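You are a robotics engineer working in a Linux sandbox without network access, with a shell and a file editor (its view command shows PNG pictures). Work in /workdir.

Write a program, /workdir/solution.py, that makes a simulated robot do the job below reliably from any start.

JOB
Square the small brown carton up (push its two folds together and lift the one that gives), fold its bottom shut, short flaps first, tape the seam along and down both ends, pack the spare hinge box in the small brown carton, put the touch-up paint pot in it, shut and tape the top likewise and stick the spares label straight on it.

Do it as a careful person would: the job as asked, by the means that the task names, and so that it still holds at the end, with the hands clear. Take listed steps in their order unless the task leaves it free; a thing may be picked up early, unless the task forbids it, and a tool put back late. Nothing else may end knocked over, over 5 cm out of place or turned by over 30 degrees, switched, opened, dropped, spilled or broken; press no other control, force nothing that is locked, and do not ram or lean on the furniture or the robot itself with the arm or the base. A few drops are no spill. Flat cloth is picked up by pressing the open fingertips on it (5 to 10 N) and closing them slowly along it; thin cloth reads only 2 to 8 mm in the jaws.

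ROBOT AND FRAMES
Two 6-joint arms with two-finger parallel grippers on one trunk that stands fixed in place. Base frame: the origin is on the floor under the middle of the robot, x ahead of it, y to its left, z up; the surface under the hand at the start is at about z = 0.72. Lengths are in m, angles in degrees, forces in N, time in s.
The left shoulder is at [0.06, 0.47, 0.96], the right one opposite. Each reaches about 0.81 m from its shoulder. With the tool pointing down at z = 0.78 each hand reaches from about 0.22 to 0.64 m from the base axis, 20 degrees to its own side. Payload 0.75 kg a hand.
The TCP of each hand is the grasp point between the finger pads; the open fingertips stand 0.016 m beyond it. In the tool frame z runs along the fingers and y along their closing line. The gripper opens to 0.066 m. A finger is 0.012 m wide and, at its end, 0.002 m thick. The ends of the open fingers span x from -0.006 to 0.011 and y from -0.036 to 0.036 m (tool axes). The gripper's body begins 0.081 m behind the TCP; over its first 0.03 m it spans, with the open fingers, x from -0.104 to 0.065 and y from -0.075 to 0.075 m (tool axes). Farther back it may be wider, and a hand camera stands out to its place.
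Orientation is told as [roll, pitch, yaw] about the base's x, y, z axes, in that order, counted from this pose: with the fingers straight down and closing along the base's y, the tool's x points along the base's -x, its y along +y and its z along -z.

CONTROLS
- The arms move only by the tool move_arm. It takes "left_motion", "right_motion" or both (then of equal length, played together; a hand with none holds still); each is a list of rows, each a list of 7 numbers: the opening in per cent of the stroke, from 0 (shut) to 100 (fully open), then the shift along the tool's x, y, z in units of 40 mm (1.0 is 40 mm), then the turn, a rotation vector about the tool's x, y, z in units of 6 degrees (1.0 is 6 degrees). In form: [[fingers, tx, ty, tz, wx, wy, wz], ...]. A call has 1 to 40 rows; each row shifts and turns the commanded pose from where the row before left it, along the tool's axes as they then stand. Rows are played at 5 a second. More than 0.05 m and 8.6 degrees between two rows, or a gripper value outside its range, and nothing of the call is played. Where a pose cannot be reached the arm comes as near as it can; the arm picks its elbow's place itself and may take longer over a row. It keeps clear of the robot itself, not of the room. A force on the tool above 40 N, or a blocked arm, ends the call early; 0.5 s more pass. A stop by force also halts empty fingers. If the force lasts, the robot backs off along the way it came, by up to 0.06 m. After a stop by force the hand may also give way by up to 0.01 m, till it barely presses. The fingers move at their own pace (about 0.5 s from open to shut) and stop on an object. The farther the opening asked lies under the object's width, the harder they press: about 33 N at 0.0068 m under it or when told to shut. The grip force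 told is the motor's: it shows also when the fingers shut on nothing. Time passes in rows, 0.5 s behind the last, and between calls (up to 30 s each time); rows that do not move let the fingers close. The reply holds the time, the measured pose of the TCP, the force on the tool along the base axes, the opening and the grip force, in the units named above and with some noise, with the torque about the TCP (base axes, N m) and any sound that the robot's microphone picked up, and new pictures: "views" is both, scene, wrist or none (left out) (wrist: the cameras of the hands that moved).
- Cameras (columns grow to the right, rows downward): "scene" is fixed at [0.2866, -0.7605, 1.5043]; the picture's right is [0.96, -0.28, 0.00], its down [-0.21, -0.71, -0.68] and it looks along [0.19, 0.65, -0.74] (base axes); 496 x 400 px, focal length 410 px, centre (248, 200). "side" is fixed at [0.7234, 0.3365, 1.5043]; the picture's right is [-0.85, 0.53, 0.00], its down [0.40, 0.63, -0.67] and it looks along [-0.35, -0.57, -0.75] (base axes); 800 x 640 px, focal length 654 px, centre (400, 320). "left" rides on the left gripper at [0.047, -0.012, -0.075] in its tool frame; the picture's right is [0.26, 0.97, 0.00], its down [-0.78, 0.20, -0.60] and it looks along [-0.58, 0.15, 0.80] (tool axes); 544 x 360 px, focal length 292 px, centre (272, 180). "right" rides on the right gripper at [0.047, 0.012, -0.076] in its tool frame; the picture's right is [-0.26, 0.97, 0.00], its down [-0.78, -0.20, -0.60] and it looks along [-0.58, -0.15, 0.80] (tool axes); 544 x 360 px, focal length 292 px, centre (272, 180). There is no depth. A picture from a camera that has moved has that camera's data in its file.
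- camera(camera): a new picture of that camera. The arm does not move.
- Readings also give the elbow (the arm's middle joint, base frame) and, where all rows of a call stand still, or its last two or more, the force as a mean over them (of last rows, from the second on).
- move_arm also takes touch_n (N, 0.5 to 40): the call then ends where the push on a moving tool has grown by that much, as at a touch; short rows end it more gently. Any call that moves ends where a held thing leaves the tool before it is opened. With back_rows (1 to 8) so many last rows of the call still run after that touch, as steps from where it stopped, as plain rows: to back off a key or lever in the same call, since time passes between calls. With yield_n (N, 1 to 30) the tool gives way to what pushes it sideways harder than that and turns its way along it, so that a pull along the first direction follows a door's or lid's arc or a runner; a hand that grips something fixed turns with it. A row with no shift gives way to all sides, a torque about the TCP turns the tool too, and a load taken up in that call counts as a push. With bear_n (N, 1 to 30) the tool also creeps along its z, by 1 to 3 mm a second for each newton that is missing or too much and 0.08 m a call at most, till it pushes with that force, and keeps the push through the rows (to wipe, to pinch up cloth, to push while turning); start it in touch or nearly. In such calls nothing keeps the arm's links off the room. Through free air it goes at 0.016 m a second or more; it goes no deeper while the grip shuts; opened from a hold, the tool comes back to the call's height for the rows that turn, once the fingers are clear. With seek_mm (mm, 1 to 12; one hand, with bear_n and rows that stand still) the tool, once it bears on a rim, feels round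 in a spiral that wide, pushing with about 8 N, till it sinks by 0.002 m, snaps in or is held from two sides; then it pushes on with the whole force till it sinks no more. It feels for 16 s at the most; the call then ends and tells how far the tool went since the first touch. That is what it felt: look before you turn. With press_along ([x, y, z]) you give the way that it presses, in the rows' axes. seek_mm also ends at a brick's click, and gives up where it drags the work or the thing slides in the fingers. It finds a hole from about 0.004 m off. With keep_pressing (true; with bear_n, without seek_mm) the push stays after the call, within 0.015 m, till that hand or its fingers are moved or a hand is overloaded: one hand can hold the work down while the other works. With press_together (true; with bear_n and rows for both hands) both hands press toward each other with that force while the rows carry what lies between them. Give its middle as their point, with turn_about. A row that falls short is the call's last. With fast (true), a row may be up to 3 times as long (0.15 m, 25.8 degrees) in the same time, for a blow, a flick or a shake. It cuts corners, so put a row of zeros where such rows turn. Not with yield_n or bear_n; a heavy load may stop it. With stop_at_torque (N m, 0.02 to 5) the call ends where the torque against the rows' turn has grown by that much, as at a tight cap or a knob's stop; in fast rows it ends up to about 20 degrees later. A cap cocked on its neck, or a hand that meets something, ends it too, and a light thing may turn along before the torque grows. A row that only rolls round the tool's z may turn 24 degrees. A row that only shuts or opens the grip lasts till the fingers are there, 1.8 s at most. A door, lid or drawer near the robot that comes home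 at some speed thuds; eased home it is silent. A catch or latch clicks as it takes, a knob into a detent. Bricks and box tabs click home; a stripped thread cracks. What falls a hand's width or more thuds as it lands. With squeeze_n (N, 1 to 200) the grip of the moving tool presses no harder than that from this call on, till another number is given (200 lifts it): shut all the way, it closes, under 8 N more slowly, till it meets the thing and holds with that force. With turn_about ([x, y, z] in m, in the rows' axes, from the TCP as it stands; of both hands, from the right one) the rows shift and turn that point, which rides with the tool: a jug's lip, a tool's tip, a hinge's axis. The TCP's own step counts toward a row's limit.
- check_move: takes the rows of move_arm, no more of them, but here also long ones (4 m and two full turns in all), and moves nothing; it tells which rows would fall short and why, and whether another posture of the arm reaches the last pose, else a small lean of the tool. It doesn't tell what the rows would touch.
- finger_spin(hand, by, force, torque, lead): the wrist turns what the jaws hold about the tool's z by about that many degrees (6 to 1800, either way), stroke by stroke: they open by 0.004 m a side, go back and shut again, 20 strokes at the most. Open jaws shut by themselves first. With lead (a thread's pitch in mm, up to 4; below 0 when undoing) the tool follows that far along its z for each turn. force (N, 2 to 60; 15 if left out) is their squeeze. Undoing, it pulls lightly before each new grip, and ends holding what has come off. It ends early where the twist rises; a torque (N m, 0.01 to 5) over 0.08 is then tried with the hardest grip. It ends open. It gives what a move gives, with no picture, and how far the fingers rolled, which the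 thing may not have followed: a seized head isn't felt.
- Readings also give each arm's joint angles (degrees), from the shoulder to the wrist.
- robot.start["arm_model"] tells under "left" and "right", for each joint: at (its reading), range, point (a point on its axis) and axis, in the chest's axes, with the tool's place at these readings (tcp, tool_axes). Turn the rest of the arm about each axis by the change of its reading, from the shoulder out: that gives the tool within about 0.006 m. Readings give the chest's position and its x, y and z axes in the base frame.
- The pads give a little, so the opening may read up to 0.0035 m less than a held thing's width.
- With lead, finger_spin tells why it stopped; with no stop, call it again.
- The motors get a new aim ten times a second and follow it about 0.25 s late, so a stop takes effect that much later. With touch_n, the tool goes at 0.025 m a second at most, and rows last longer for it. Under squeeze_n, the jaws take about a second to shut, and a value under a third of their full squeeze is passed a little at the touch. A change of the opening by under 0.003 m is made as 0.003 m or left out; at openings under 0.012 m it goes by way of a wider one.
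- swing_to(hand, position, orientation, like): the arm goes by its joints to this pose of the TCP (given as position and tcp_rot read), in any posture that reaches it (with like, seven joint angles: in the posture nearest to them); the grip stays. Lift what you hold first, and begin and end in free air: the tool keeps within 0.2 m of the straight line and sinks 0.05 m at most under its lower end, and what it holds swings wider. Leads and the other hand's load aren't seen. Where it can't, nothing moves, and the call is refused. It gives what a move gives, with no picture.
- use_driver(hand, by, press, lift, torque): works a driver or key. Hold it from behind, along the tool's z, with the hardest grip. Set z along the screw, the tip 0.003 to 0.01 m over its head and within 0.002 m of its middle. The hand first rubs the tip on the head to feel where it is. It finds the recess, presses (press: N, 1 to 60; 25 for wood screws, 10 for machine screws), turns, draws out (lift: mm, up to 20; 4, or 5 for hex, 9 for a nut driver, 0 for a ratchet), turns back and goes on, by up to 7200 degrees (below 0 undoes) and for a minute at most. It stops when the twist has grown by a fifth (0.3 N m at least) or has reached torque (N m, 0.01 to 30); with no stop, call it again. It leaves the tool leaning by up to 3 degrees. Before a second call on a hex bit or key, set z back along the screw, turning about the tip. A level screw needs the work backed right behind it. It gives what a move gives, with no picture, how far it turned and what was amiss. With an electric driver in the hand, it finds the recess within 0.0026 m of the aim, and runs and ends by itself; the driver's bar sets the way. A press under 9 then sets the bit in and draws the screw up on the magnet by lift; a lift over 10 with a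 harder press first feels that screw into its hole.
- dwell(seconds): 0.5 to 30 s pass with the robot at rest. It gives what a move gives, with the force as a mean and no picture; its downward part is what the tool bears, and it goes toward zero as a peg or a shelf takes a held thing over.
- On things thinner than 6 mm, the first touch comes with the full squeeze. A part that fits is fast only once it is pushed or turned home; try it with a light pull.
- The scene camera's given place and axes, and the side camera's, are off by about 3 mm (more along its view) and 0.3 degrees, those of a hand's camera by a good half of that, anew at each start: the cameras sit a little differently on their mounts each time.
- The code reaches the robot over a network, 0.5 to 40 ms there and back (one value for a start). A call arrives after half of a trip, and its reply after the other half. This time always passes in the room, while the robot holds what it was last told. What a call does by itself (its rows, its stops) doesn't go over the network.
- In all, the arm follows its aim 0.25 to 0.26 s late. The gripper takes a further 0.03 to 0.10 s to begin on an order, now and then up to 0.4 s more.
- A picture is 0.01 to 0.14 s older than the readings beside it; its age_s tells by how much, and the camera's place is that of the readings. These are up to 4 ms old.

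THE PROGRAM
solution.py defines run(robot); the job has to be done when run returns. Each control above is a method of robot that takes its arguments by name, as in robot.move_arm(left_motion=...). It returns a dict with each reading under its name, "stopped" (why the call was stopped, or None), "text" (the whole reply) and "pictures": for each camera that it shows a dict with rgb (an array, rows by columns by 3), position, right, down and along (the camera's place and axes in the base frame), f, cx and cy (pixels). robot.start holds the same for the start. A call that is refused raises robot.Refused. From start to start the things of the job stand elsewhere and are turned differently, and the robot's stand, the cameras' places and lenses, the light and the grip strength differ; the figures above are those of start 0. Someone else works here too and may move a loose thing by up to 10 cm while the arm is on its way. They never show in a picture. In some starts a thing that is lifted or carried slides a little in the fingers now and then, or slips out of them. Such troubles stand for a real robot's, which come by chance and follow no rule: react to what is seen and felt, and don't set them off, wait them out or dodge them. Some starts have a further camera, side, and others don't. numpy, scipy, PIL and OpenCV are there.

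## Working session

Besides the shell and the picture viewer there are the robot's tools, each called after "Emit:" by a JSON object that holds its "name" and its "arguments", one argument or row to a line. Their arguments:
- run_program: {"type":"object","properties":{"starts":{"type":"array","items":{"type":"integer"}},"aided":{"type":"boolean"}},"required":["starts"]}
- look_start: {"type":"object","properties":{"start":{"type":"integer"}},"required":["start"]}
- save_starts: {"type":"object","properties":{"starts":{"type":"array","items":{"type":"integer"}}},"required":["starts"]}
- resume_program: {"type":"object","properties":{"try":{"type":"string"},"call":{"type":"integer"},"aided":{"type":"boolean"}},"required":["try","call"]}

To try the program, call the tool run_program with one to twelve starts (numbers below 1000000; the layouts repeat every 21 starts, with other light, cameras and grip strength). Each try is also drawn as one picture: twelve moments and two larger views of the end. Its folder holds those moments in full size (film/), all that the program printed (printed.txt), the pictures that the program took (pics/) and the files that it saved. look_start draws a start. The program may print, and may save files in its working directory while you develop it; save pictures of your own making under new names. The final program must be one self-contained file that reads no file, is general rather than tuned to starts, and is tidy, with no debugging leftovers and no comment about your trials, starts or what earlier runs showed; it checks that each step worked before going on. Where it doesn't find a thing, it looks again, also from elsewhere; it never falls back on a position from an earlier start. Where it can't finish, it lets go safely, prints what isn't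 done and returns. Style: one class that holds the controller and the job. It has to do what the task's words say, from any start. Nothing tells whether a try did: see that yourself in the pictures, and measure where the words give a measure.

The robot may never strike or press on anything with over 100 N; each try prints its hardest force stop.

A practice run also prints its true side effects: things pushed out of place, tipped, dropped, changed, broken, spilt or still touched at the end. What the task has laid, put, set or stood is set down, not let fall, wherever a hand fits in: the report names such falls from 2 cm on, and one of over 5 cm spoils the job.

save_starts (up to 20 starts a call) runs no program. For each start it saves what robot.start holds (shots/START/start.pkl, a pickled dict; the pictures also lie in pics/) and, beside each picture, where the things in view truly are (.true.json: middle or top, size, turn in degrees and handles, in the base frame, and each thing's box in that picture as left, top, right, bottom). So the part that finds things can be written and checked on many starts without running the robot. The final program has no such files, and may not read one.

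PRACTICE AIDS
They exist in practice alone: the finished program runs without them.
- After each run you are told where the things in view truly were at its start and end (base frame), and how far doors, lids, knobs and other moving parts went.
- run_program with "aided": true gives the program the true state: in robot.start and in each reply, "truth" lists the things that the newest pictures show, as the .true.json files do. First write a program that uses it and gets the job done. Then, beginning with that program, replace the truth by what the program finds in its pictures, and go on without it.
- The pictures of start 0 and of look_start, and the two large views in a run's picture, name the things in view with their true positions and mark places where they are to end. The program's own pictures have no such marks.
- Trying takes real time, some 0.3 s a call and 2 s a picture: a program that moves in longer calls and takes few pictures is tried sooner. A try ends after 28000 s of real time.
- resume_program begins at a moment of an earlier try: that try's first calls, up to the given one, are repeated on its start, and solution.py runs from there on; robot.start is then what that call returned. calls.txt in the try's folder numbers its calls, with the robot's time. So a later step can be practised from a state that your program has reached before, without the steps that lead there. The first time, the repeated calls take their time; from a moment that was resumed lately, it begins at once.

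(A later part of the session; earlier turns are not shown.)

```bash
cd /workdir && cat src/r_tape.py src/t_job.py
```

```text
    # ----- tape

    def hoisting(self, place):
        """Poses that lift the gun from its place, nearly level. It sinks in the fingers till its handle meets the
        gripper's body. It rolls and veers so that the wrist stays bent, and comes nearer where the arm is stretched."""
        out = (at(place) - SHOULDER['right'])[:2]
        nearer = -unit(out) * np.clip(norm(out) - 0.44, 0, 0.12)

        def way(roll, veer):
            poses = []
            for height, share in ((0.012, 0), (0.05, 0.2), (0.09, 0.6), (0.14, 0.9), (0.2, 1)):
                turned = place + vec(*nearer, veer) * share
                R = rot(Z, turned[2]) @ rot(Y, 10 * share) @ rot(X, roll * share)
                poses.append((at(turned, *GUN_GRASP[0][:2], GUN_HEIGHT + GUN_GRASP[0][2] + height), R @ GUN_GRASP[1]))
            room = max([self.room('right', q, poses) for q in ik_all('right', *poses[0])[:1]], default=-99)
            return min(room, 18) - abs(veer) / 15 - abs(roll) / 8, poses

        return max((way(roll, veer) for roll in (0, 10, -10, 20, -20) for veer in (0, 15, 30, -15, -30, -45)),
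                   key=lambda choice: choice[0])[1]

    def grasp_gun(self):
        """Takes the gun by its handle and hoists it."""
        place = self.find('gun', 'right')
        lying = at(place, height=GUN_HEIGHT), rot(Z, place[2])
        grasp, hoist = compose(lying, GUN_GRASP), self.hoisting(place)
        self.travel(right=[shifted(grasp, Z * 0.07), grasp] + hoist, grip=dict(right=80), rest=2)
        if not self.still_there('gun', 'right'):
            raise Mishap('the gun has been moved')
        if not self.gun_astray and (self.gun_home is None or norm(at(place) - at(self.gun_home)) > 0.03):
            self.gun_home = place
        self.move(0.6, right=grasp)
        self.settle('right')
        self.gun_astray = True
        self.fingers(right=SHUT, squeeze_n=200)
        if not 0.016 < self.opening('right') < 0.028:
            raise Mishap('the fingers have missed the gun')
        self.hold_gun(compose(inverse(self.pose('right')), lying))
        self.move(0.6, right=hoist)
        self.see_gun_in_hand()

    def take_gun(self):
        """Takes the gun while the left hand keeps the flaps down."""
        for _ in range(3):
            try:
                return self.grasp_gun()
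            except Mishap as why:
                if self.held['right'] or isinstance(why, Unseen):
                    raise
                print(f'Taking the gun again: {why}.')
                self.stay(left=-Z * 5)
                self.move(0.2, left=[shifted(self.on_seam(), Z * 0.003), self.on_seam()], push=dict(left=-Z * 8))
                self.back_off('right')
        raise Mishap('the gun cannot be taken')

    def see_gun_in_hand(self):
        in_hand = gun_in_hand(self.look('right'), self.pose('right'))
        if in_hand is None:
            raise Mishap('the gun is not to be seen in the fingers')
        self.hold_gun(in_hand)

    def hold_gun(self, in_hand):
        self.in_hand, self.held['right'] = in_hand, 'gun'
        self.load['right'] = 5.4, in_hand[0] + in_hand[1] @ vec(-0.026, -0.009, 0)
        self.point['right'] = in_hand[0] + in_hand[1] @ ROLLER
        self.carried['right'] = placed_balls(in_hand, GUN_BALLS)
        self.blocks.pop('gun', None)

    def put_back(self, hand):
        """Sets what a hand holds down where it was taken from."""
        name = self.held[hand]
        if name == 'gun':
            way = self.hoisting(self.gun_home)[::-1]
            self.way_back[name], self.things[name] = way + [shifted(way[-1], -Z * 0.012)], self.gun_home
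        way = self.way_back[name]
        self.travel(**{hand: way}, speed=0.8)
        self.move(0.5, **{hand: way[:-1]})
        self.release(hand)
        self.gun_astray &= name != 'gun'
        self.move(0.2, **{hand: way[-1]}, rest=2)
        self.fingers(**{hand: 80 if name == 'gun' else OPEN})
        self.shift(hand, Z * 0.07, 0.6)

    def tidy_gun(self):
        """Takes a gun that has slipped out of the fingers back to its place."""
        if self.gun_astray:
            off = self.find('gun', 'right') - self.gun_home
            if norm(off[:2]) > 0.025 or abs(wrap(off[2])) > 12:
                self.grasp_gun()
                self.put_back('right')

    def roller(self):
        """Where the gun's roller is, in the carton's axes and from the middle of its top."""
        p, R = self.pose('right')
        return rot(Z, -self.place[2]) @ (p + R @ self.point['right'] - at(self.place, height=self.rim + 0.002))

    def rolling(self, along, height, slope, aside=0.0):
        gun = gun_at(moved(self.place, 0, aside), along, self.rim + 0.002 + height, slope)
        return compose(gun, inverse(self.in_hand))

    def tape_seam(self):
        """Runs the gun up the far end, along the seam and down the near end, and cuts the tape there."""
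        (a, b), r, end, aside = axes(self.place), ROLLER_RADIUS, LONG / 2 + CARD, [0.0]

        def roll_to(stops, force, speed=0.3, **options):
            self.move(speed, right=[self.rolling(*stop, aside[0]) for stop in stops], push=dict(right=force), **options)
            aside[0] = np.clip(aside[0] - 0.6 * self.roller()[1], -0.012, 0.012)
            return 'snap' in self.reply['text']

        def catch_up():
            lag = self.goal['right'][0] - self.joints('right')[0]
            self.trim['right'][0] = np.clip(self.trim['right'][0] + 0.8 * lag, -3, 3)

        steep = next((slope for slope in (104, 101, 98) if elbow_bend('right', self.rolling(end + r, -0.03, slope)) > 70), 95)
        self.travel(right=[self.rolling(*stop) for stop in ((end + 0.04, 0.03, 90), (end + 0.03, -0.04, steep), (0, r, 75),
                                                            (-end - r, -0.05, 35))], speed=0.8, rest=2)
        self.see_gun_in_hand()
        self.move(0.5, right=self.rolling(end + 0.03, -0.04, steep))
        self.settle('right')
        self.move(push=dict(left=-Z * 10), rest=1)
        roll_to([(end + r, -0.04, steep)], a * 0)
        # The tape takes only under a firm push, and the soft arm gives back some of what it is told.
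        force = 6.0
        for _ in range(4):
            roll_to([(end + r, -0.04, steep)], -a * force, rest=3)
            lack = 6 - self.pushing('right', -a)
            if lack < 0.4:
                break
            force = min(force + 1.2 * lack, 11)
        roll_to([(end + r, -0.002, steep)], -a * force)
        low = np.clip(-self.roller()[2], 0, 0.015)
        if low > 0.005:
            roll_to([(end + r, low - 0.002, steep)], -a * force)
        along = end + r * 0.3
        roll_to([(end + r * 0.8, r * 0.6 + low, steep - 4), (along, r + low + 0.004, steep - 8)], -a * 2.5, 0.15)
        # The tape drags on the roller, which has to be past the edge before it presses.
        for _ in range(6):
            if self.roller()[0] > end - 0.011:
                along, low = along - 0.006, low + np.clip(r + 0.003 - self.roller()[2], 0, 0.004)
                roll_to([(along, r + low + 0.004, steep - 10)], -a * 2.5)
        roll_to([(along - 0.005, r, 84)], -Z * 9 - a * 2.5, rest=2)
        if self.roller()[2] < 0.002:
            raise Mishap('the roller has dropped off the far edge')
        roll_to([(end - 0.04, r, 78)], -Z * 11 - a)
        # The roller now keeps the flaps down: the left hand makes way and holds the carton beside the seam.
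        hold = fingertip(at(self.place, 0, 0.062, self.rim + 0.002), leaning(rot(Z, 30) @ b, 45), x=0.005)
        self.shift('left', Z * 0.025, 0.3, push=dict(left=a * 0))
        self.move(0.6, left=shifted(hold, Z * 0.025), grip=dict(left=SHUT))
        self.move(0.3, left=hold)
        self.move(push=dict(left=-Z * 9), rest=3)
        for along, slope, force in ((0.04, 78, 11), (0, 78, 11), (-0.04, 75, 11), (-0.08, 60, 10), (-0.105, 45, 8)):
            catch_up()
            roll_to([(along, r, slope)], -Z * force - a)
        catch_up()
        roll_to([(-end + 0.004, r, 37)], -Z * 7 - a, 0.2)
        top = self.roller()[2]
        roll_to([(-end - r * 0.8, r * 0.5, 35), (-end - r - 0.002, -0.008, 34)], -Z * 3 - a, 0.15)
        for past in (0.012, 0.022, 0.032):
            if self.roller()[2] > top - 0.012:
                roll_to([(-end - r - past, -0.008, 34)], -Z * 3 - a, 0.15)
        if self.roller()[2] > top - 0.012:
            raise Mishap('the roller does not get over the near edge')
        self.trim['right'][0] = 0
        roll_to([(-end - r, -0.01, 34)], a * 5.5 - Z * 3, 0.2, rest=4)
        roll_to([(-end - r, -0.05, 34)], a * 5.5 - Z * 2, 0.2)
        for slope in (43, 48, 53, 58, 64):
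            if roll_to([(-end - r, -0.05, slope)], a * 5.5, 0.4, rest=1):
                break
        roll_to([(-end - 0.04, -0.04, slope), (-end - 0.06, 0.08, 60)], a * 0, 0.45)
        self.move(0.5, left=[shifted(hold, Z * 0.03), shifted(hold, Z * 0.1 + b * 0.06)], push=dict(left=a * 0))

    def taped_at(self, along):
        """Whether the last pictures show tape on both sides of the seam: on the top or, beyond it, on an end wall."""
        (a, b), side = axes(self.place), np.sign(along)
        pose = ((at(self.place, along, 0, self.rim + 0.003), frame(Z, y=b)) if abs(along) < LONG / 2
                else (at(self.place, side * (LONG / 2 + CARD), 0, self.rim - 0.022), frame(a * side, y=b)))
        panels = standing_panels(self.place, self.rim, np.full(4, 90))
        return tape_shows(self.views, pose, panels) > 0.5

    def is_taped(self):
        """Looks whether the tape shows all along the seam and on both ends."""
        self.see_carton(*HANDS, eyes=END_EYES)
        shows = [self.taped_at(along) for along in (-LONG, -0.1, -0.05, 0, 0.05, 0.1, LONG)]
        if self.passes < 3 or self.flaps[::2].min() < 85 or not any(shows[1:-1]):
            return all(shows) and self.flaps[::2].min() > 85
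        if not all(shows):
            self.doubts.append(f'the tape on the {"bottom" if self.rim == HIGH_RIM else "top"} does not show all along')
        return True

    def shut_and_tape(self):
        """Shuts the upper end and tapes it; again where some of the tape does not show."""
        while not (self.passes and self.is_taped()):
            if self.passes > 3:
                raise Mishap('no tape holds the flaps')
            self.shut_flaps()
            self.take_gun()
            self.passes += 1
            self.tape_seam()
            self.put_back('right')
        self.passes = 0

    # ----- turning over

    def turn_over(self):
        """Turns the carton, end over end, onto its taped bottom."""
        if self.rim == LOW_RIM:
            return
        half = SHORT / 2 + 0.002

        def stop(place, height, roll):
            b = axes(place)[1]
            return at(place, height=height), b, rot(b, roll) @ -Z, 12 * cosd(roll)

        def bulk(height, roll, rim):
            return lambda place: [balls_on(standing_panels(place, rim, np.zeros(4))),
                                  self.pinched_bulk(stop(place, height, roll), half + 0.02)]

        xs, ys, headings = (-0.03, -0.015, 0), (-0.02, 0, 0.02), (0, 8, 16)
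        start = self.roomiest(vec(0.355, -0.08, -4), bulk(0.128, 0, HIGH_RIM), xs, ys, headings)
        end = self.roomiest(vec(0.36, -0.085, -4), bulk(0.061, 180, LOW_RIM), xs, ys, headings)
        for _ in range(3):
            self.slide(start, 90, half, HIGH_RIM - 0.07)
            self.see_carton(*HANDS)
            if self.is_at(start, 0.015, 7, along=0.06):
                break
        high = vec(0.36, -0.08, 0)
        stops = [stop(self.place, 0.128, 0), stop(self.place, 0.145, 0)]
        stops += [stop(high, 0.2, roll) for roll in range(0, 181, 30)] + [stop(end, 0.09, 180), stop(end, 0.061, 180)]
        self.pinch_and_turn(stops, half, 10)
        self.place, self.rim, self.flaps = end, LOW_RIM, np.zeros(4)
        self.see_carton(*HANDS)

    # ----- the job

    def back_off(self, hand):
        """Eases a hand off, opens it unless it carries something, and takes it clear."""
        with suppress(Mishap):
            self.stay(**{hand: np.zeros(3)})
            if not self.held[hand] and self.opening(hand) > 0.0012:
                self.fingers(**{hand: OPEN}, squeeze_n=200)
        for step in (Z * 0.04 if self.held[hand] else Z * 0.015 - self.aim(hand)[1][:, 2] * 0.04, Z * 0.07, Z * 0.07):
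            if self.clearance(hand, self.goal[hand]) < 0.03:
                with suppress(Mishap):
                    self.shift(hand, step, 0.5)

    def recover(self):
        """After a mishap: takes the hands clear, puts the gun back and sees how the carton stands."""
        for hand in HANDS:
            self.back_off(hand)
        if self.held['right'] == 'gun':
            self.put_back('right')
        free = [hand for hand in HANDS if not self.held[hand]]
        self.see_carton(*free)
        if self.flaps[::2].max() > 85 and not any(self.taped_at(along) for along in (-0.08, 0, 0.08)):
            self.flaps[::2] = np.minimum(self.flaps[::2], 45)
            self.see_carton(*free)

    def persist(self, step, *arguments):
        """Does a step, going on from what is seen after each mishap."""
        for _ in range(4):
            try:
                return step(*arguments)
            except Mishap as why:
                print(f'Going on after a mishap: {why}.')
                self.recover()
        return step(*arguments)

    def work(self):
        steps = [('squaring the carton up', self.square_up),
                 ('standing it bottom up', self.stand_up),
                 ('shutting and taping its bottom', self.shut_and_tape),
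                 ('turning it over', self.turn_over),
                 ('packing the hinge box', self.pack, 'box'),
                 ('packing the paint pot', self.pack, 'pot'),
                 ('shutting and taping its top', self.shut_and_tape),
                 ('sticking the label on', self.stick_label),
                 ('putting the tape gun back', self.tidy_gun)]
        try:
            self.see_all()
            while steps:
                self.persist(*steps[0][1:])
                steps.pop(0)
        except Mishap as why:
            print(f'Giving up: {why}.')
        for hand in HANDS:
            self.back_off(hand)
        for hand in HANDS:
            with suppress(Mishap):
                if self.held[hand]:
                    self.put_back(hand)
                self.withdraw(hand)
        for step in steps:
            print(f'Not done: {step[0]}.')
        for doubt in self.doubts:
            print(f'In doubt: {doubt}.')
        if not steps:
            print('The carton is packed, taped and labelled.')


def run(robot):
    Job(robot).work()
```

```bash
cd /workdir && cat src/m_ctl.py
```

```text
# ------------------------------------------------------------ the controller

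# Spread of the unknowns: camera mount (mm, degrees), then the arm's errors as links() takes them.
ARM_SPREAD = vec(*[1.7] * 3, *[0.17] * 3, 1.2, 0.6, 0.8, 3, 2, 3, 3, 3, 2, 0.25, 0.25, 1.5, 1.5, 1.5)
ERROR_SPREAD = {'left': ARM_SPREAD, 'right': ARM_SPREAD, 'scene': vec(3, 3, 6, 0.3, 0.3, 0.3)}
# The soft joints (N m a degree) give way to a weight that the motors leave unborne (N, at a point on the tool),
# and come to rest some degrees short of their aim.
STIFFNESS = vec(1.3, 3.2, 3.2, 1.0, 1.0, 0.19)
UNBORNE = 6.0, -Z * 0.14
FRICTION = vec(0.03, 0.7, 0.48, 0.25, 0.2, 0.18)
SURVEY = {
    'left': [(63, 16, 94, -14, 58, 2), (64, 10, 81, -21, 83, -8), (22, 40, 45, 23, 110, -53),
             (29, -16, 104, 4, 72, -68), (-4, 1, 122, 79, 85, 6), (-2, 22, 83, 75, 94, 41),
             (53, 2, 106, 4, 30, 128), (52, 12, 98, 0, 72, 40)],
    'right': [(43, -15, 108, -2, 70, 91), (31, -16, 138, 48, 33, 27), (-25, 27, 75, 72, 105, 56),
              (-49, -15, 124, 61, 102, 10), (31, 47, 40, -5, 109, -29), (54, -3, 114, -55, 94, -40),
              (-17, -33, 121, 2, 68, -97), (0, -8, 112, 0, 78, -5)],
}
# Where the hands' cameras look at the carton from. The last place serves a hand that looks alone.
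SIDE_EYES = {'left': [vec(-0.1, 0.26, 0.34), vec(0.13, 0.3, 0.27)],
             'right': [vec(-0.1, -0.26, 0.34), vec(0.13, -0.24, 0.3)]}
END_EYES = {'left': [vec(-0.1, 0.26, 0.34), vec(-0.22, 0.16, 0.3), None],
            'right': [vec(-0.1, -0.26, 0.34), vec(0.22, -0.2, 0.3), None]}
PARK = vec(15, -25, 100, 0, 90, 0)
OPEN, SHUT = 100.0, 0.0
SLACK = {hand: np.zeros(3) for hand in HANDS}


class Mishap(Exception):
    """Something did not go as planned."""


class Unseen(Mishap):
    """A thing is nowhere to be seen."""


class Job:
    """Controller and job. Poses are true poses (p, R) in the base frame; the arms' errors are calibrated out."""

    def __init__(self, robot):
        self.robot = robot
        self.reply = robot.start
        self.error = {name: np.zeros(len(spread)) for name, spread in ERROR_SPREAD.items()}
        self.grip = {hand: OPEN for hand in HANDS}
        self.command, self.goal, self.trim, self.way, self.press = {}, {}, {}, {}, {}
        self.load = {hand: (0.0, np.zeros(3)) for hand in HANDS}
        self.carried = {hand: NOTHING for hand in HANDS}
        self.point = {hand: Z * TIP for hand in HANDS}
        self.held = {hand: None for hand in HANDS}
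        self.unsure = set()
        # The things: their places, their bulk, and the poses that set them down where they were taken from.
        self.things, self.blocks, self.way_back, self.doubted = {}, {}, {}, None
        self.gun_home, self.gun_astray, self.in_hand, self.passes = None, False, inverse(GUN_GRASP), 0
        self.flip, self.label_laid = 1, False
        # The carton: flaps holds the folds of its upper ones; the right, near, left and far one.
        self.lying, self.place, self.shear, self.rim, self.flaps = True, np.zeros(3), 2.0, HIGH_RIM, np.zeros(4)
        self.views, self.doubts = [], []
        for hand in HANDS:
            self.start_from_reading(hand)

    # ----- readings

    def call(self, control, **arguments):
        try:
            reply = getattr(self.robot, control)(**arguments)
        except self.robot.Refused as why:
            raise Mishap(why) from why
        if 'left_position' in reply:
            self.reply = reply
        return reply

    def joints(self, hand):
        return np.delete(np.array(self.reply[hand + '_joint angles'], float), 2)

    def read_pose(self, hand):
        turn = Rotation.from_euler('xyz', self.reply[hand + '_tcp_rot'], degrees=True).as_matrix()
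        return np.array(self.reply[hand + '_position'], float), turn @ DOWN

    def pose(self, hand):
        """Where the tool truly is."""
        return corrected(hand, self.joints(hand), self.error[hand][6:], *self.read_pose(hand))

    def aim(self, hand):
        """Where the tool was last sent."""
        return fk(hand, self.goal[hand], self.error[hand][6:])

    def opening(self, hand):
        return self.reply[hand + '_opening']

    def force(self, hand):
        return np.array(self.reply[hand + '_wrist_force'], float)

    def start_from_reading(self, hand):
        """Rows are steps from the last command, which after a stop is known only roughly."""
        self.unsure.add(hand)
        self.command[hand] = self.read_pose(hand)
        self.goal[hand] = self.joints(hand)
        self.trim[hand] = np.zeros(6)
        self.way[hand] = np.zeros(6)
        self.press[hand] = np.zeros(3)

    def take_stop(self, hands):
        """Goes on from where a call has fallen short. Only a flap that leaves the fingers is no mishap."""
        why = self.reply['stopped'] or ''
        for hand in HANDS if why else hands:
            self.start_from_reading(hand)
        if 'left the tool' in why:
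            hand = 'left' if 'left hand' in why else 'right' if 'right hand' in why else list(hands)[0]
            why = self.held[hand] and f'the {self.release(hand)} has slipped out of the fingers'
        if why:
            raise Mishap(why)

    def release(self, hand):
        """Notes that a hand is empty again, and tells what it held."""
        name, self.held[hand] = self.held[hand], None
        self.load[hand], self.carried[hand], self.point[hand] = (0.0, np.zeros(3)), NOTHING, Z * TIP
        if name in self.things:
            self.note(name, self.things[name])
        return name

    def send(self, hand, q):
        """Gives a hand in free air its command as a whole pose, in the posture of the joint readings q."""
        way = np.clip(self.way[hand] + (q - self.goal[hand]) / 0.3, -1, 1)
        p, R = fk(hand, q + self.lead(hand, q, np.zeros(3)) + FRICTION * way)
        turn = Rotation.from_matrix(R @ DOWN).as_euler('xyz', degrees=True)
        try:
            reply = self.call('swing_to', hand=hand, position=p.tolist(), orientation=turn.tolist(),
                              like=np.insert(q, 2, 0).tolist())
        except Mishap:
            return False
        if reply['stopped'] or np.abs(self.joints(hand) - q).max() > 20:
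            self.take_stop([hand])
            return False
        self.command[hand], self.goal[hand], self.way[hand] = (p, R), q, way
        self.unsure.discard(hand)
        return True

    # ----- motion

    def solve(self, hand, pose, near=None):
        q = ik(hand, pose[0], pose[1], self.goal[hand] if near is None else near, self.error[hand][6:])
        if q is None or joint_margin(q) < 1:
            raise Mishap(f'the {hand} hand cannot reach {np.round(pose[0], 3)} {q if q is None else q.round()}')
        return q

    def follow(self, lines, near, speed):
        """Joint rows {hand: q} from near along straight lines {hand: (pose, pose)}, the hands in step; they end
        with None where a pose is out of reach. Rows get shorter where a nearly straight wrist has to spin."""
        full = 1 / max(self.steps(*line, speed) for line in lines.values())
        rows, done, step = [near], 0.0, full
        while done < 1 - 1e-6:
            share = min(done + step, 1)
            row = {hand: ik(hand, *between(*line, share), rows[-1][hand], self.error[hand][6:]) for hand, line in lines.items()}
            if any(q is None for q in row.values()):
                return rows[1:] + [None]
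            if step > full / 7 and max(np.abs(q - rows[-1][hand]).max() for hand, q in row.items()) > 22:
                step /= 2
            else:
                rows, done, step = rows + [row], share, min(2 * step, full)
        return rows[1:]

    def room(self, hand, q, poses):
        """How freely, in degrees, the joints go from q through these poses; below 1 where they cannot."""
        path = [q]
        for line in zip([fk(hand, q, self.error[hand][6:])] + poses, poses):
            rows = self.follow({hand: line}, {hand: path[-1]}, 1.0)
            if rows[-1] is None:
                return -99
            path += [row[hand] for row in rows]
        return min(min(joint_margin(q), 2 + abs(q[4]), 75 - np.abs(q - last).max()) for last, q in zip([q] + path, path))

    def posture(self, hand, poses):
        """Joint readings for the first pose, in a wrist posture that lasts through the others."""
        choices = [ik(hand, *poses[0], q, self.error[hand][6:]) for q in ik_all(hand, *poses[0])]
        choices = [(self.room(hand, q, poses[1:]), q) for q in choices if q is not None]
        if not choices or max(room for room, q in choices) < 1:
            raise Mishap(f'the {hand} hand cannot reach {np.round(poses[0][0], 3)} {[(round(r), q.round()) for r, q in choices]}')
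        return max(choices, key=lambda c: min(c[0], 15) - np.abs(c[1] - self.goal[hand]).max() / 30)[1]

    @staticmethod
    def steps(a, b, speed):
        """How many rows the way from pose a to pose b takes; at speed 1 a row is 30 mm or 6.5 degrees."""
        return max(1, int(np.ceil(max(norm(b[0] - a[0]) / 0.03, angle_between(a[1], b[1]) / 6.5) / speed - 1e-3)))

    def by_joints(self, hand, q_from, q_to, speed=1.0):
        poses = [fk(hand, q_from + (q_to - q_from) * k / 8) for k in range(9)]
        pace = max(max(norm(b[0] - a[0]) / 0.03, angle_between(a[1], b[1]) / 6.5) for a, b in zip(poses, poses[1:]))
        n = max(1, int(np.ceil(max(pace * 8, np.abs(q_to - q_from).max() / 10) / speed)))
        return [q_from + (q_to - q_from) * k / n for k in range(1, n + 1)]

    def by_lines(self, stops, speed=1.0):
        """Joint rows along straight lines through the poses of stops {hand: poses}, the hands in step."""
        rows, now = [{hand: self.goal[hand] for hand in stops}], {hand: self.aim(hand) for hand in stops}
        for leg in range(max(len(poses) for poses in stops.values())):
            to = {hand: poses[min(leg, len(poses) - 1)] for hand, poses in stops.items()}
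            rows += self.follow({hand: (now[hand], to[hand]) for hand in stops}, rows[-1], speed)
            if rows[-1] is None or any(joint_margin(q) < 1 or np.abs(q - last[hand]).max() > 75
                                       for last, row in zip(rows, rows[1:]) for hand, q in row.items()):
                raise Mishap(f'a pose is out of reach {[(h, p[0].round(3), rows[-2][h].round()) for h, p in to.items()]}')
            now = to
        return {hand: [row[hand] for row in rows[1:]] for hand in stops}

    def lead(self, hand, q, press):
        """How far the soft joints must be aimed ahead to bear their load and to press (N, tool axes)."""
        torques = sum(joint_torques(hand, q, Z * weight, centre) for weight, centre in (UNBORNE, self.load[hand]) if weight)
        if press.any():
            torques += joint_torques(hand, q, fk(hand, q)[1] @ press, self.point[hand])
        return torques / STIFFNESS + self.trim[hand]

    def pushing(self, hand, direction):
        """How hard a hand pushes in a direction: what it was told, less what its joints have spent by running past
        their goal. The joints with the least friction count most."""
        levers = joint_torques(hand, self.goal[hand], direction, self.point[hand])
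        weights = levers / (STIFFNESS * (FRICTION + 0.05)) ** 2
        spent = STIFFNESS * (self.joints(hand) - self.goal[hand])
        return direction @ self.aim(hand)[1] @ self.press[hand] - weights @ spent / (weights @ levers)

    def play(self, rows, grip=None, press=None, rest=0, gradually=False, **options):
        """Plays joint rows {hand: [q]}, aiming ahead of sag and friction. Tells whether they all ran.

        press {hand: force in the tool's axes} is reached over the first rows and lasts till it is changed.
        grip {hand: per cent} is asked for at once, or gradually over the rows.
        """
        before, grip_before = dict(self.press), dict(self.grip)
        self.grip.update(grip or {})
        self.press.update(press or {})
        count = max(len(qs) for qs in rows.values()) + rest
        motions, states = {}, {}
        for hand, qs in rows.items():
            (p0, R0), q0, way = self.command[hand], self.goal[hand], self.way[hand]
            motions[hand], states[hand] = [], []
            for k, q in enumerate(list(qs) + [qs[-1] if len(qs) else q0] * (count - len(qs))):
                way = np.clip(way + (q - q0) / 0.3, -1, 1)
                force = before[hand] + (self.press[hand] - before[hand]) * min(1, (k + 1) / min(count, 4))
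                p, R = fk(hand, q + self.lead(hand, q, force) + FRICTION * way) if len(qs) else (p0, R0)
                shift, turn = R0.T @ (p - p0), np.degrees(log_rot(R0.T @ R))
                shift, turn = shift * min(1, 0.049 / (norm(shift) + 1e-9)), turn * min(1, 8.5 / (norm(turn) + 1e-9))
                fingers = np.interp(k + 1, [0, len(qs) if gradually else 1], [grip_before[hand], self.grip[hand]])
                motions[hand].append([float(fingers), *(shift / 0.04).tolist(), *(turn / 6).tolist()])
                p0, R0, q0 = p0 + R0 @ shift, R0 @ rotvec(np.radians(turn)), q
                states[hand].append(((p0, R0), q0, way))
        for first in range(0, count, 40):
            last = min(first + 40, count) - 1
            for hand in rows:
                self.command[hand], self.goal[hand], self.way[hand] = states[hand][last]
            reply = self.call('move_arm', **{hand + '_motion': motions[hand][first:last + 1] for hand in rows},
                              **options)
            if reply['stopped'] or 'out of reach' in reply['text']:
                self.take_stop(rows)
                return False
        for hand in rows:
            if np.abs(self.goal[hand] - self.joints(hand)).max() > 20:  # the wrist has taken another posture
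                self.goal[hand] = self.solve(hand, self.aim(hand), self.joints(hand))
        return True

    def move(self, speed=1.0, left=None, right=None, push=None, **options):
        """Moves one hand or both along straight lines; each is given a pose or a list of poses.

        push {hand: force in the base's axes} is what the hands press with from now on.
        """
        stops = {hand: way if isinstance(way, list) else [way]
                 for hand, way in zip(HANDS, (left, right)) if way is not None}
        for hand in push or {}:
            stops.setdefault(hand, [self.aim(hand)])
        press = {hand: stops[hand][-1][1].T @ force for hand, force in (push or {}).items()}
        return self.play(self.by_lines(stops, speed), press=press, **options)

    def stay(self, **push):
        """Hands in touch stay where they have got to, and press with just the given force."""
        for hand in push:
            self.goal[hand], self.way[hand], self.trim[hand] = self.joints(hand), np.zeros(6), np.zeros(6)
        return self.move(push=push, rest=1)

    def shift(self, hand, step, speed=1.0, **options):
        p, R = self.aim(hand)
        return self.move(speed, **{hand: (p + step, R)}, **options)

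    def swing(self, left=None, right=None, speed=1.0, **options):
        """Moves one hand or both by their joints, in free air: to joint readings, to a pose,
        or to the first of a list of poses that are to follow."""
        rows = {}
        for hand, to in zip(HANDS, (left, right)):
            if to is not None:
                self.trim[hand] = np.zeros(6)
                q = to if isinstance(to, np.ndarray) else self.posture(hand, to if isinstance(to, list) else [to])
                rows[hand] = self.by_joints(hand, self.goal[hand], q, speed)
        return self.play(rows, **options)

    def balls(self, hand, q):
        return arm_balls(hand, q, self.error[hand][6:], np.vstack([hand_balls(0.066), self.carried[hand]]))

    def obstacles(self, *but):
        return [one for name, blocks in self.blocks.items() if name not in but for one in blocks]

    def clearance(self, hand, q, other=None):
        """The least gap between this arm at joint readings q and the room, the things and the other arm."""
        other_hand = HANDS[hand == 'left']
        balls = self.balls(hand, q)
        return min(gap_to_blocks(balls, FIXTURES + self.obstacles()),
                   gap_between(balls, self.balls(other_hand, self.goal[other_hand] if other is None else other)))

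    def twist(self, hand, q):
        """The torque of a load about the closing line. Only above zero does the gripper's body stop it from turning."""
        weight, centre = self.load[hand]
        return weight * np.cross(centre, fk(hand, q)[1][2])[1]

    def route(self, hand, q_to):
        """Joint readings by way of which the arm gets to q_to with room to spare; or None."""
        q_from = self.goal[hand]
        ends = [(q, self.clearance(hand, q)) for q in (q_from, q_to)]
        least_twist = min(self.twist(hand, q_from), self.twist(hand, q_to), 0) - 0.06

        def free(a, b):
            n = int(np.abs(b - a).max() / 4) + 2
            for k in sorted(range(1, n), key=lambda k: k % 4):
                q = a + (b - a) * k / n
                need = min([0.03] + [gap - 0.004 + 0.001 * np.abs(q - end).max() for end, gap in ends])
                if self.clearance(hand, q) < need or self.twist(hand, q) < least_twist:
                    return False
            return True

        def raised(q, by):
            return np.clip(q + vec(-0.4 * by * np.sign(q[0]), -by, 0, 0, 0, 0), JOINT_LOW + 2, JOINT_HIGH - 2)

        detours = [[]] + [[raised((q_from + q_to) / 2, by)] for by in (10, 20, 35)]
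        detours += [[raised(q_from, by), raised(q_to, by)] for by in (10, 20, 35, 50)]
        detours += [[vec(*PARK[:3], *q_from[3:]), vec(*PARK[:3], *q_to[3:])],
                    [raised(q_from, 20), vec(*PARK[:3], *q_from[3:]), vec(*PARK[:3], *q_to[3:]), raised(q_to, 20)]]
        random = np.random.default_rng(0)
        detours += [[raised(q + random.normal(size=6) * vec(12, 8, 15, 25, 25, 25), 20) for q in (q_from, q_to)]
                    for _ in range(150)]
        for way in detours:
            stops = [q_from]
            for q in way + [q_to]:
                a = stops[-1]
                if a[4] * q[4] < 0:  # the wrist passes its straight posture with the other joints at rest
                    middle = a + (q - a) * a[4] / (a[4] - q[4])
                    stops += [middle + vec(0, 0, 0, 0, bend * np.sign(a[4]), 0) for bend in (14, -18)]
                stops.append(q)
            if all(free(a, b) for a, b in zip(stops, stops[1:])):
                return stops
        return None

    def take_route(self, hand, stops, speed, **options):
        """Goes through the joint readings of a route. Tells whether the arm got to its end."""
        rows = []
        for a, b in zip(stops, stops[1:]):
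            if a[4] * b[4] > 0:
                rows += self.by_joints(hand, a, b, speed)
            elif self.play({hand: rows or [a]}, **options):
                self.send(hand, b)
                rows = list(np.linspace(self.goal[hand], b, 5)[1:])
            else:
                return False
        return self.play({hand: rows}, **options) and np.abs(self.goal[hand] - stops[-1]).max() < 1

    def travel(self, left=None, right=None, speed=1.2, grip=None, **options):
        """Like swing, but round whatever is in the way; one arm after the other."""
        targets = {hand: to if isinstance(to, np.ndarray) else self.posture(hand, to if isinstance(to, list) else [to])
                   for hand, to in zip(HANDS, (left, right)) if to is not None}
        for hand in sorted(targets, key=lambda hand: -self.clearance(hand, targets[hand])):
            fingers = {hand: (grip or {}).get(hand, self.grip[hand])}
            for _ in range(3):
                self.trim[hand] = np.zeros(6)
                stops = self.route(hand, targets[hand])
                if stops is None:
                    raise Mishap(f'the {hand} arm finds no free way')
                if self.take_route(hand, stops, speed, grip=fingers, **options):
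                    break
            else:
                raise Mishap(f'the {hand} arm does not get to its place')
            if hand in self.unsure:
                self.send(hand, targets[hand])

    def settle(self, *hands, within=0.0015):
        """Makes up for what the soft joints lag behind their goal. For use in free air."""
        for _ in range(3):
            off = [hand for hand in hands if norm(self.pose(hand)[0] - self.aim(hand)[0]) > within
                   or angle_between(self.pose(hand)[1], self.aim(hand)[1]) > 1.0]
            if not off:
                break
            for hand in off:
                lag = np.clip(self.goal[hand] - self.joints(hand), -2, 2)
                lag[np.abs(lag) < 0.08] = 0
                self.trim[hand] = np.clip(self.trim[hand] + 0.9 * lag, -2, 2)
                self.way[hand] = np.clip(self.way[hand] + lag / 0.3, -1, 1)
            self.play({hand: [self.goal[hand]] for hand in off}, rest=1)

    def fingers(self, left=None, right=None, **options):
        grip = {hand: value for hand, value in zip(HANDS, (left, right)) if value is not None}
        self.play({hand: [] for hand in grip}, grip=grip, rest=3, **options)

    def let_go(self, *hands):
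        self.fingers(**{hand: OPEN for hand in hands})
        self.move(0.7, **{hand: backed(self.aim(hand), 0.06) for hand in hands})

    def withdraw(self, *hands):
        """Takes hands up and out of the way."""
        self.travel(**{hand: vec(*PARK[:3], *self.goal[hand][3:]) for hand in hands})

    # ----- cameras

    def placed(self, view):
        view['p'], view['R'] = camera_pose(view, self.error[view['name']])
        return view

    def look(self, name):
        picture = self.call('camera', camera=name)['pictures'][name]
        return self.placed(make_view(name, picture, *((self.joints(name), self.opening(name)) if name in HANDS else ())))

    def survey(self):
        """Pictures of the table from many postures of both arms."""
        views = []
        for k, (left, right) in enumerate(zip(SURVEY['left'], SURVEY['right'])):
            self.swing(vec(*left), vec(*right), speed=1.2, rest=2)
            views += [self.look(hand) for hand in HANDS]
            if k == 3:
                views.append(self.look('scene'))
        return views

    def calibrate(self, views):
        """Finds the errors of the arms and cameras that make the pictures agree with each other."""
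        names = list(ERROR_SPREAD)
        spread = np.concatenate([ERROR_SPREAD[name] for name in names])
        cuts = np.cumsum([len(ERROR_SPREAD[name]) for name in names])[:-1]
        pairs = [(a, b, *match(a, b, 50)) for a, b in itertools.combinations(views, 2)]
        pairs = [pair for pair in pairs if len(pair[2]) >= 6]

        def residuals(x):
            self.error = dict(zip(names, np.split(x, cuts)))
            for view in views:
                self.placed(view)
            return np.concatenate([epipolar_error(a, b, rays(a, pa), rays(b, pb)) for a, b, pa, pb in pairs])

        x = np.concatenate([self.error[name] for name in names])
        for scale in (20, 10, 5, 2.5, 1.5, 1, 1):
            r = residuals(x)
            jacobian = np.array([(residuals(x + e * 1e-3) - r) / 1e-3 for e in np.eye(len(x))]).T
            step = np.zeros(len(x))
            for _ in range(8):
                weight = 1 / (1 + ((r + jacobian @ step) / scale) ** 2) ** 2 / max(scale, 1.5) ** 2
                step = -np.linalg.solve(jacobian.T @ (jacobian * weight[:, None]) + np.diag(spread ** -2.0),
                                        jacobian.T @ (weight * r) + x / spread ** 2)
            x = x + step
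        return int(np.sum(np.abs(residuals(x)) < 1.5))
```

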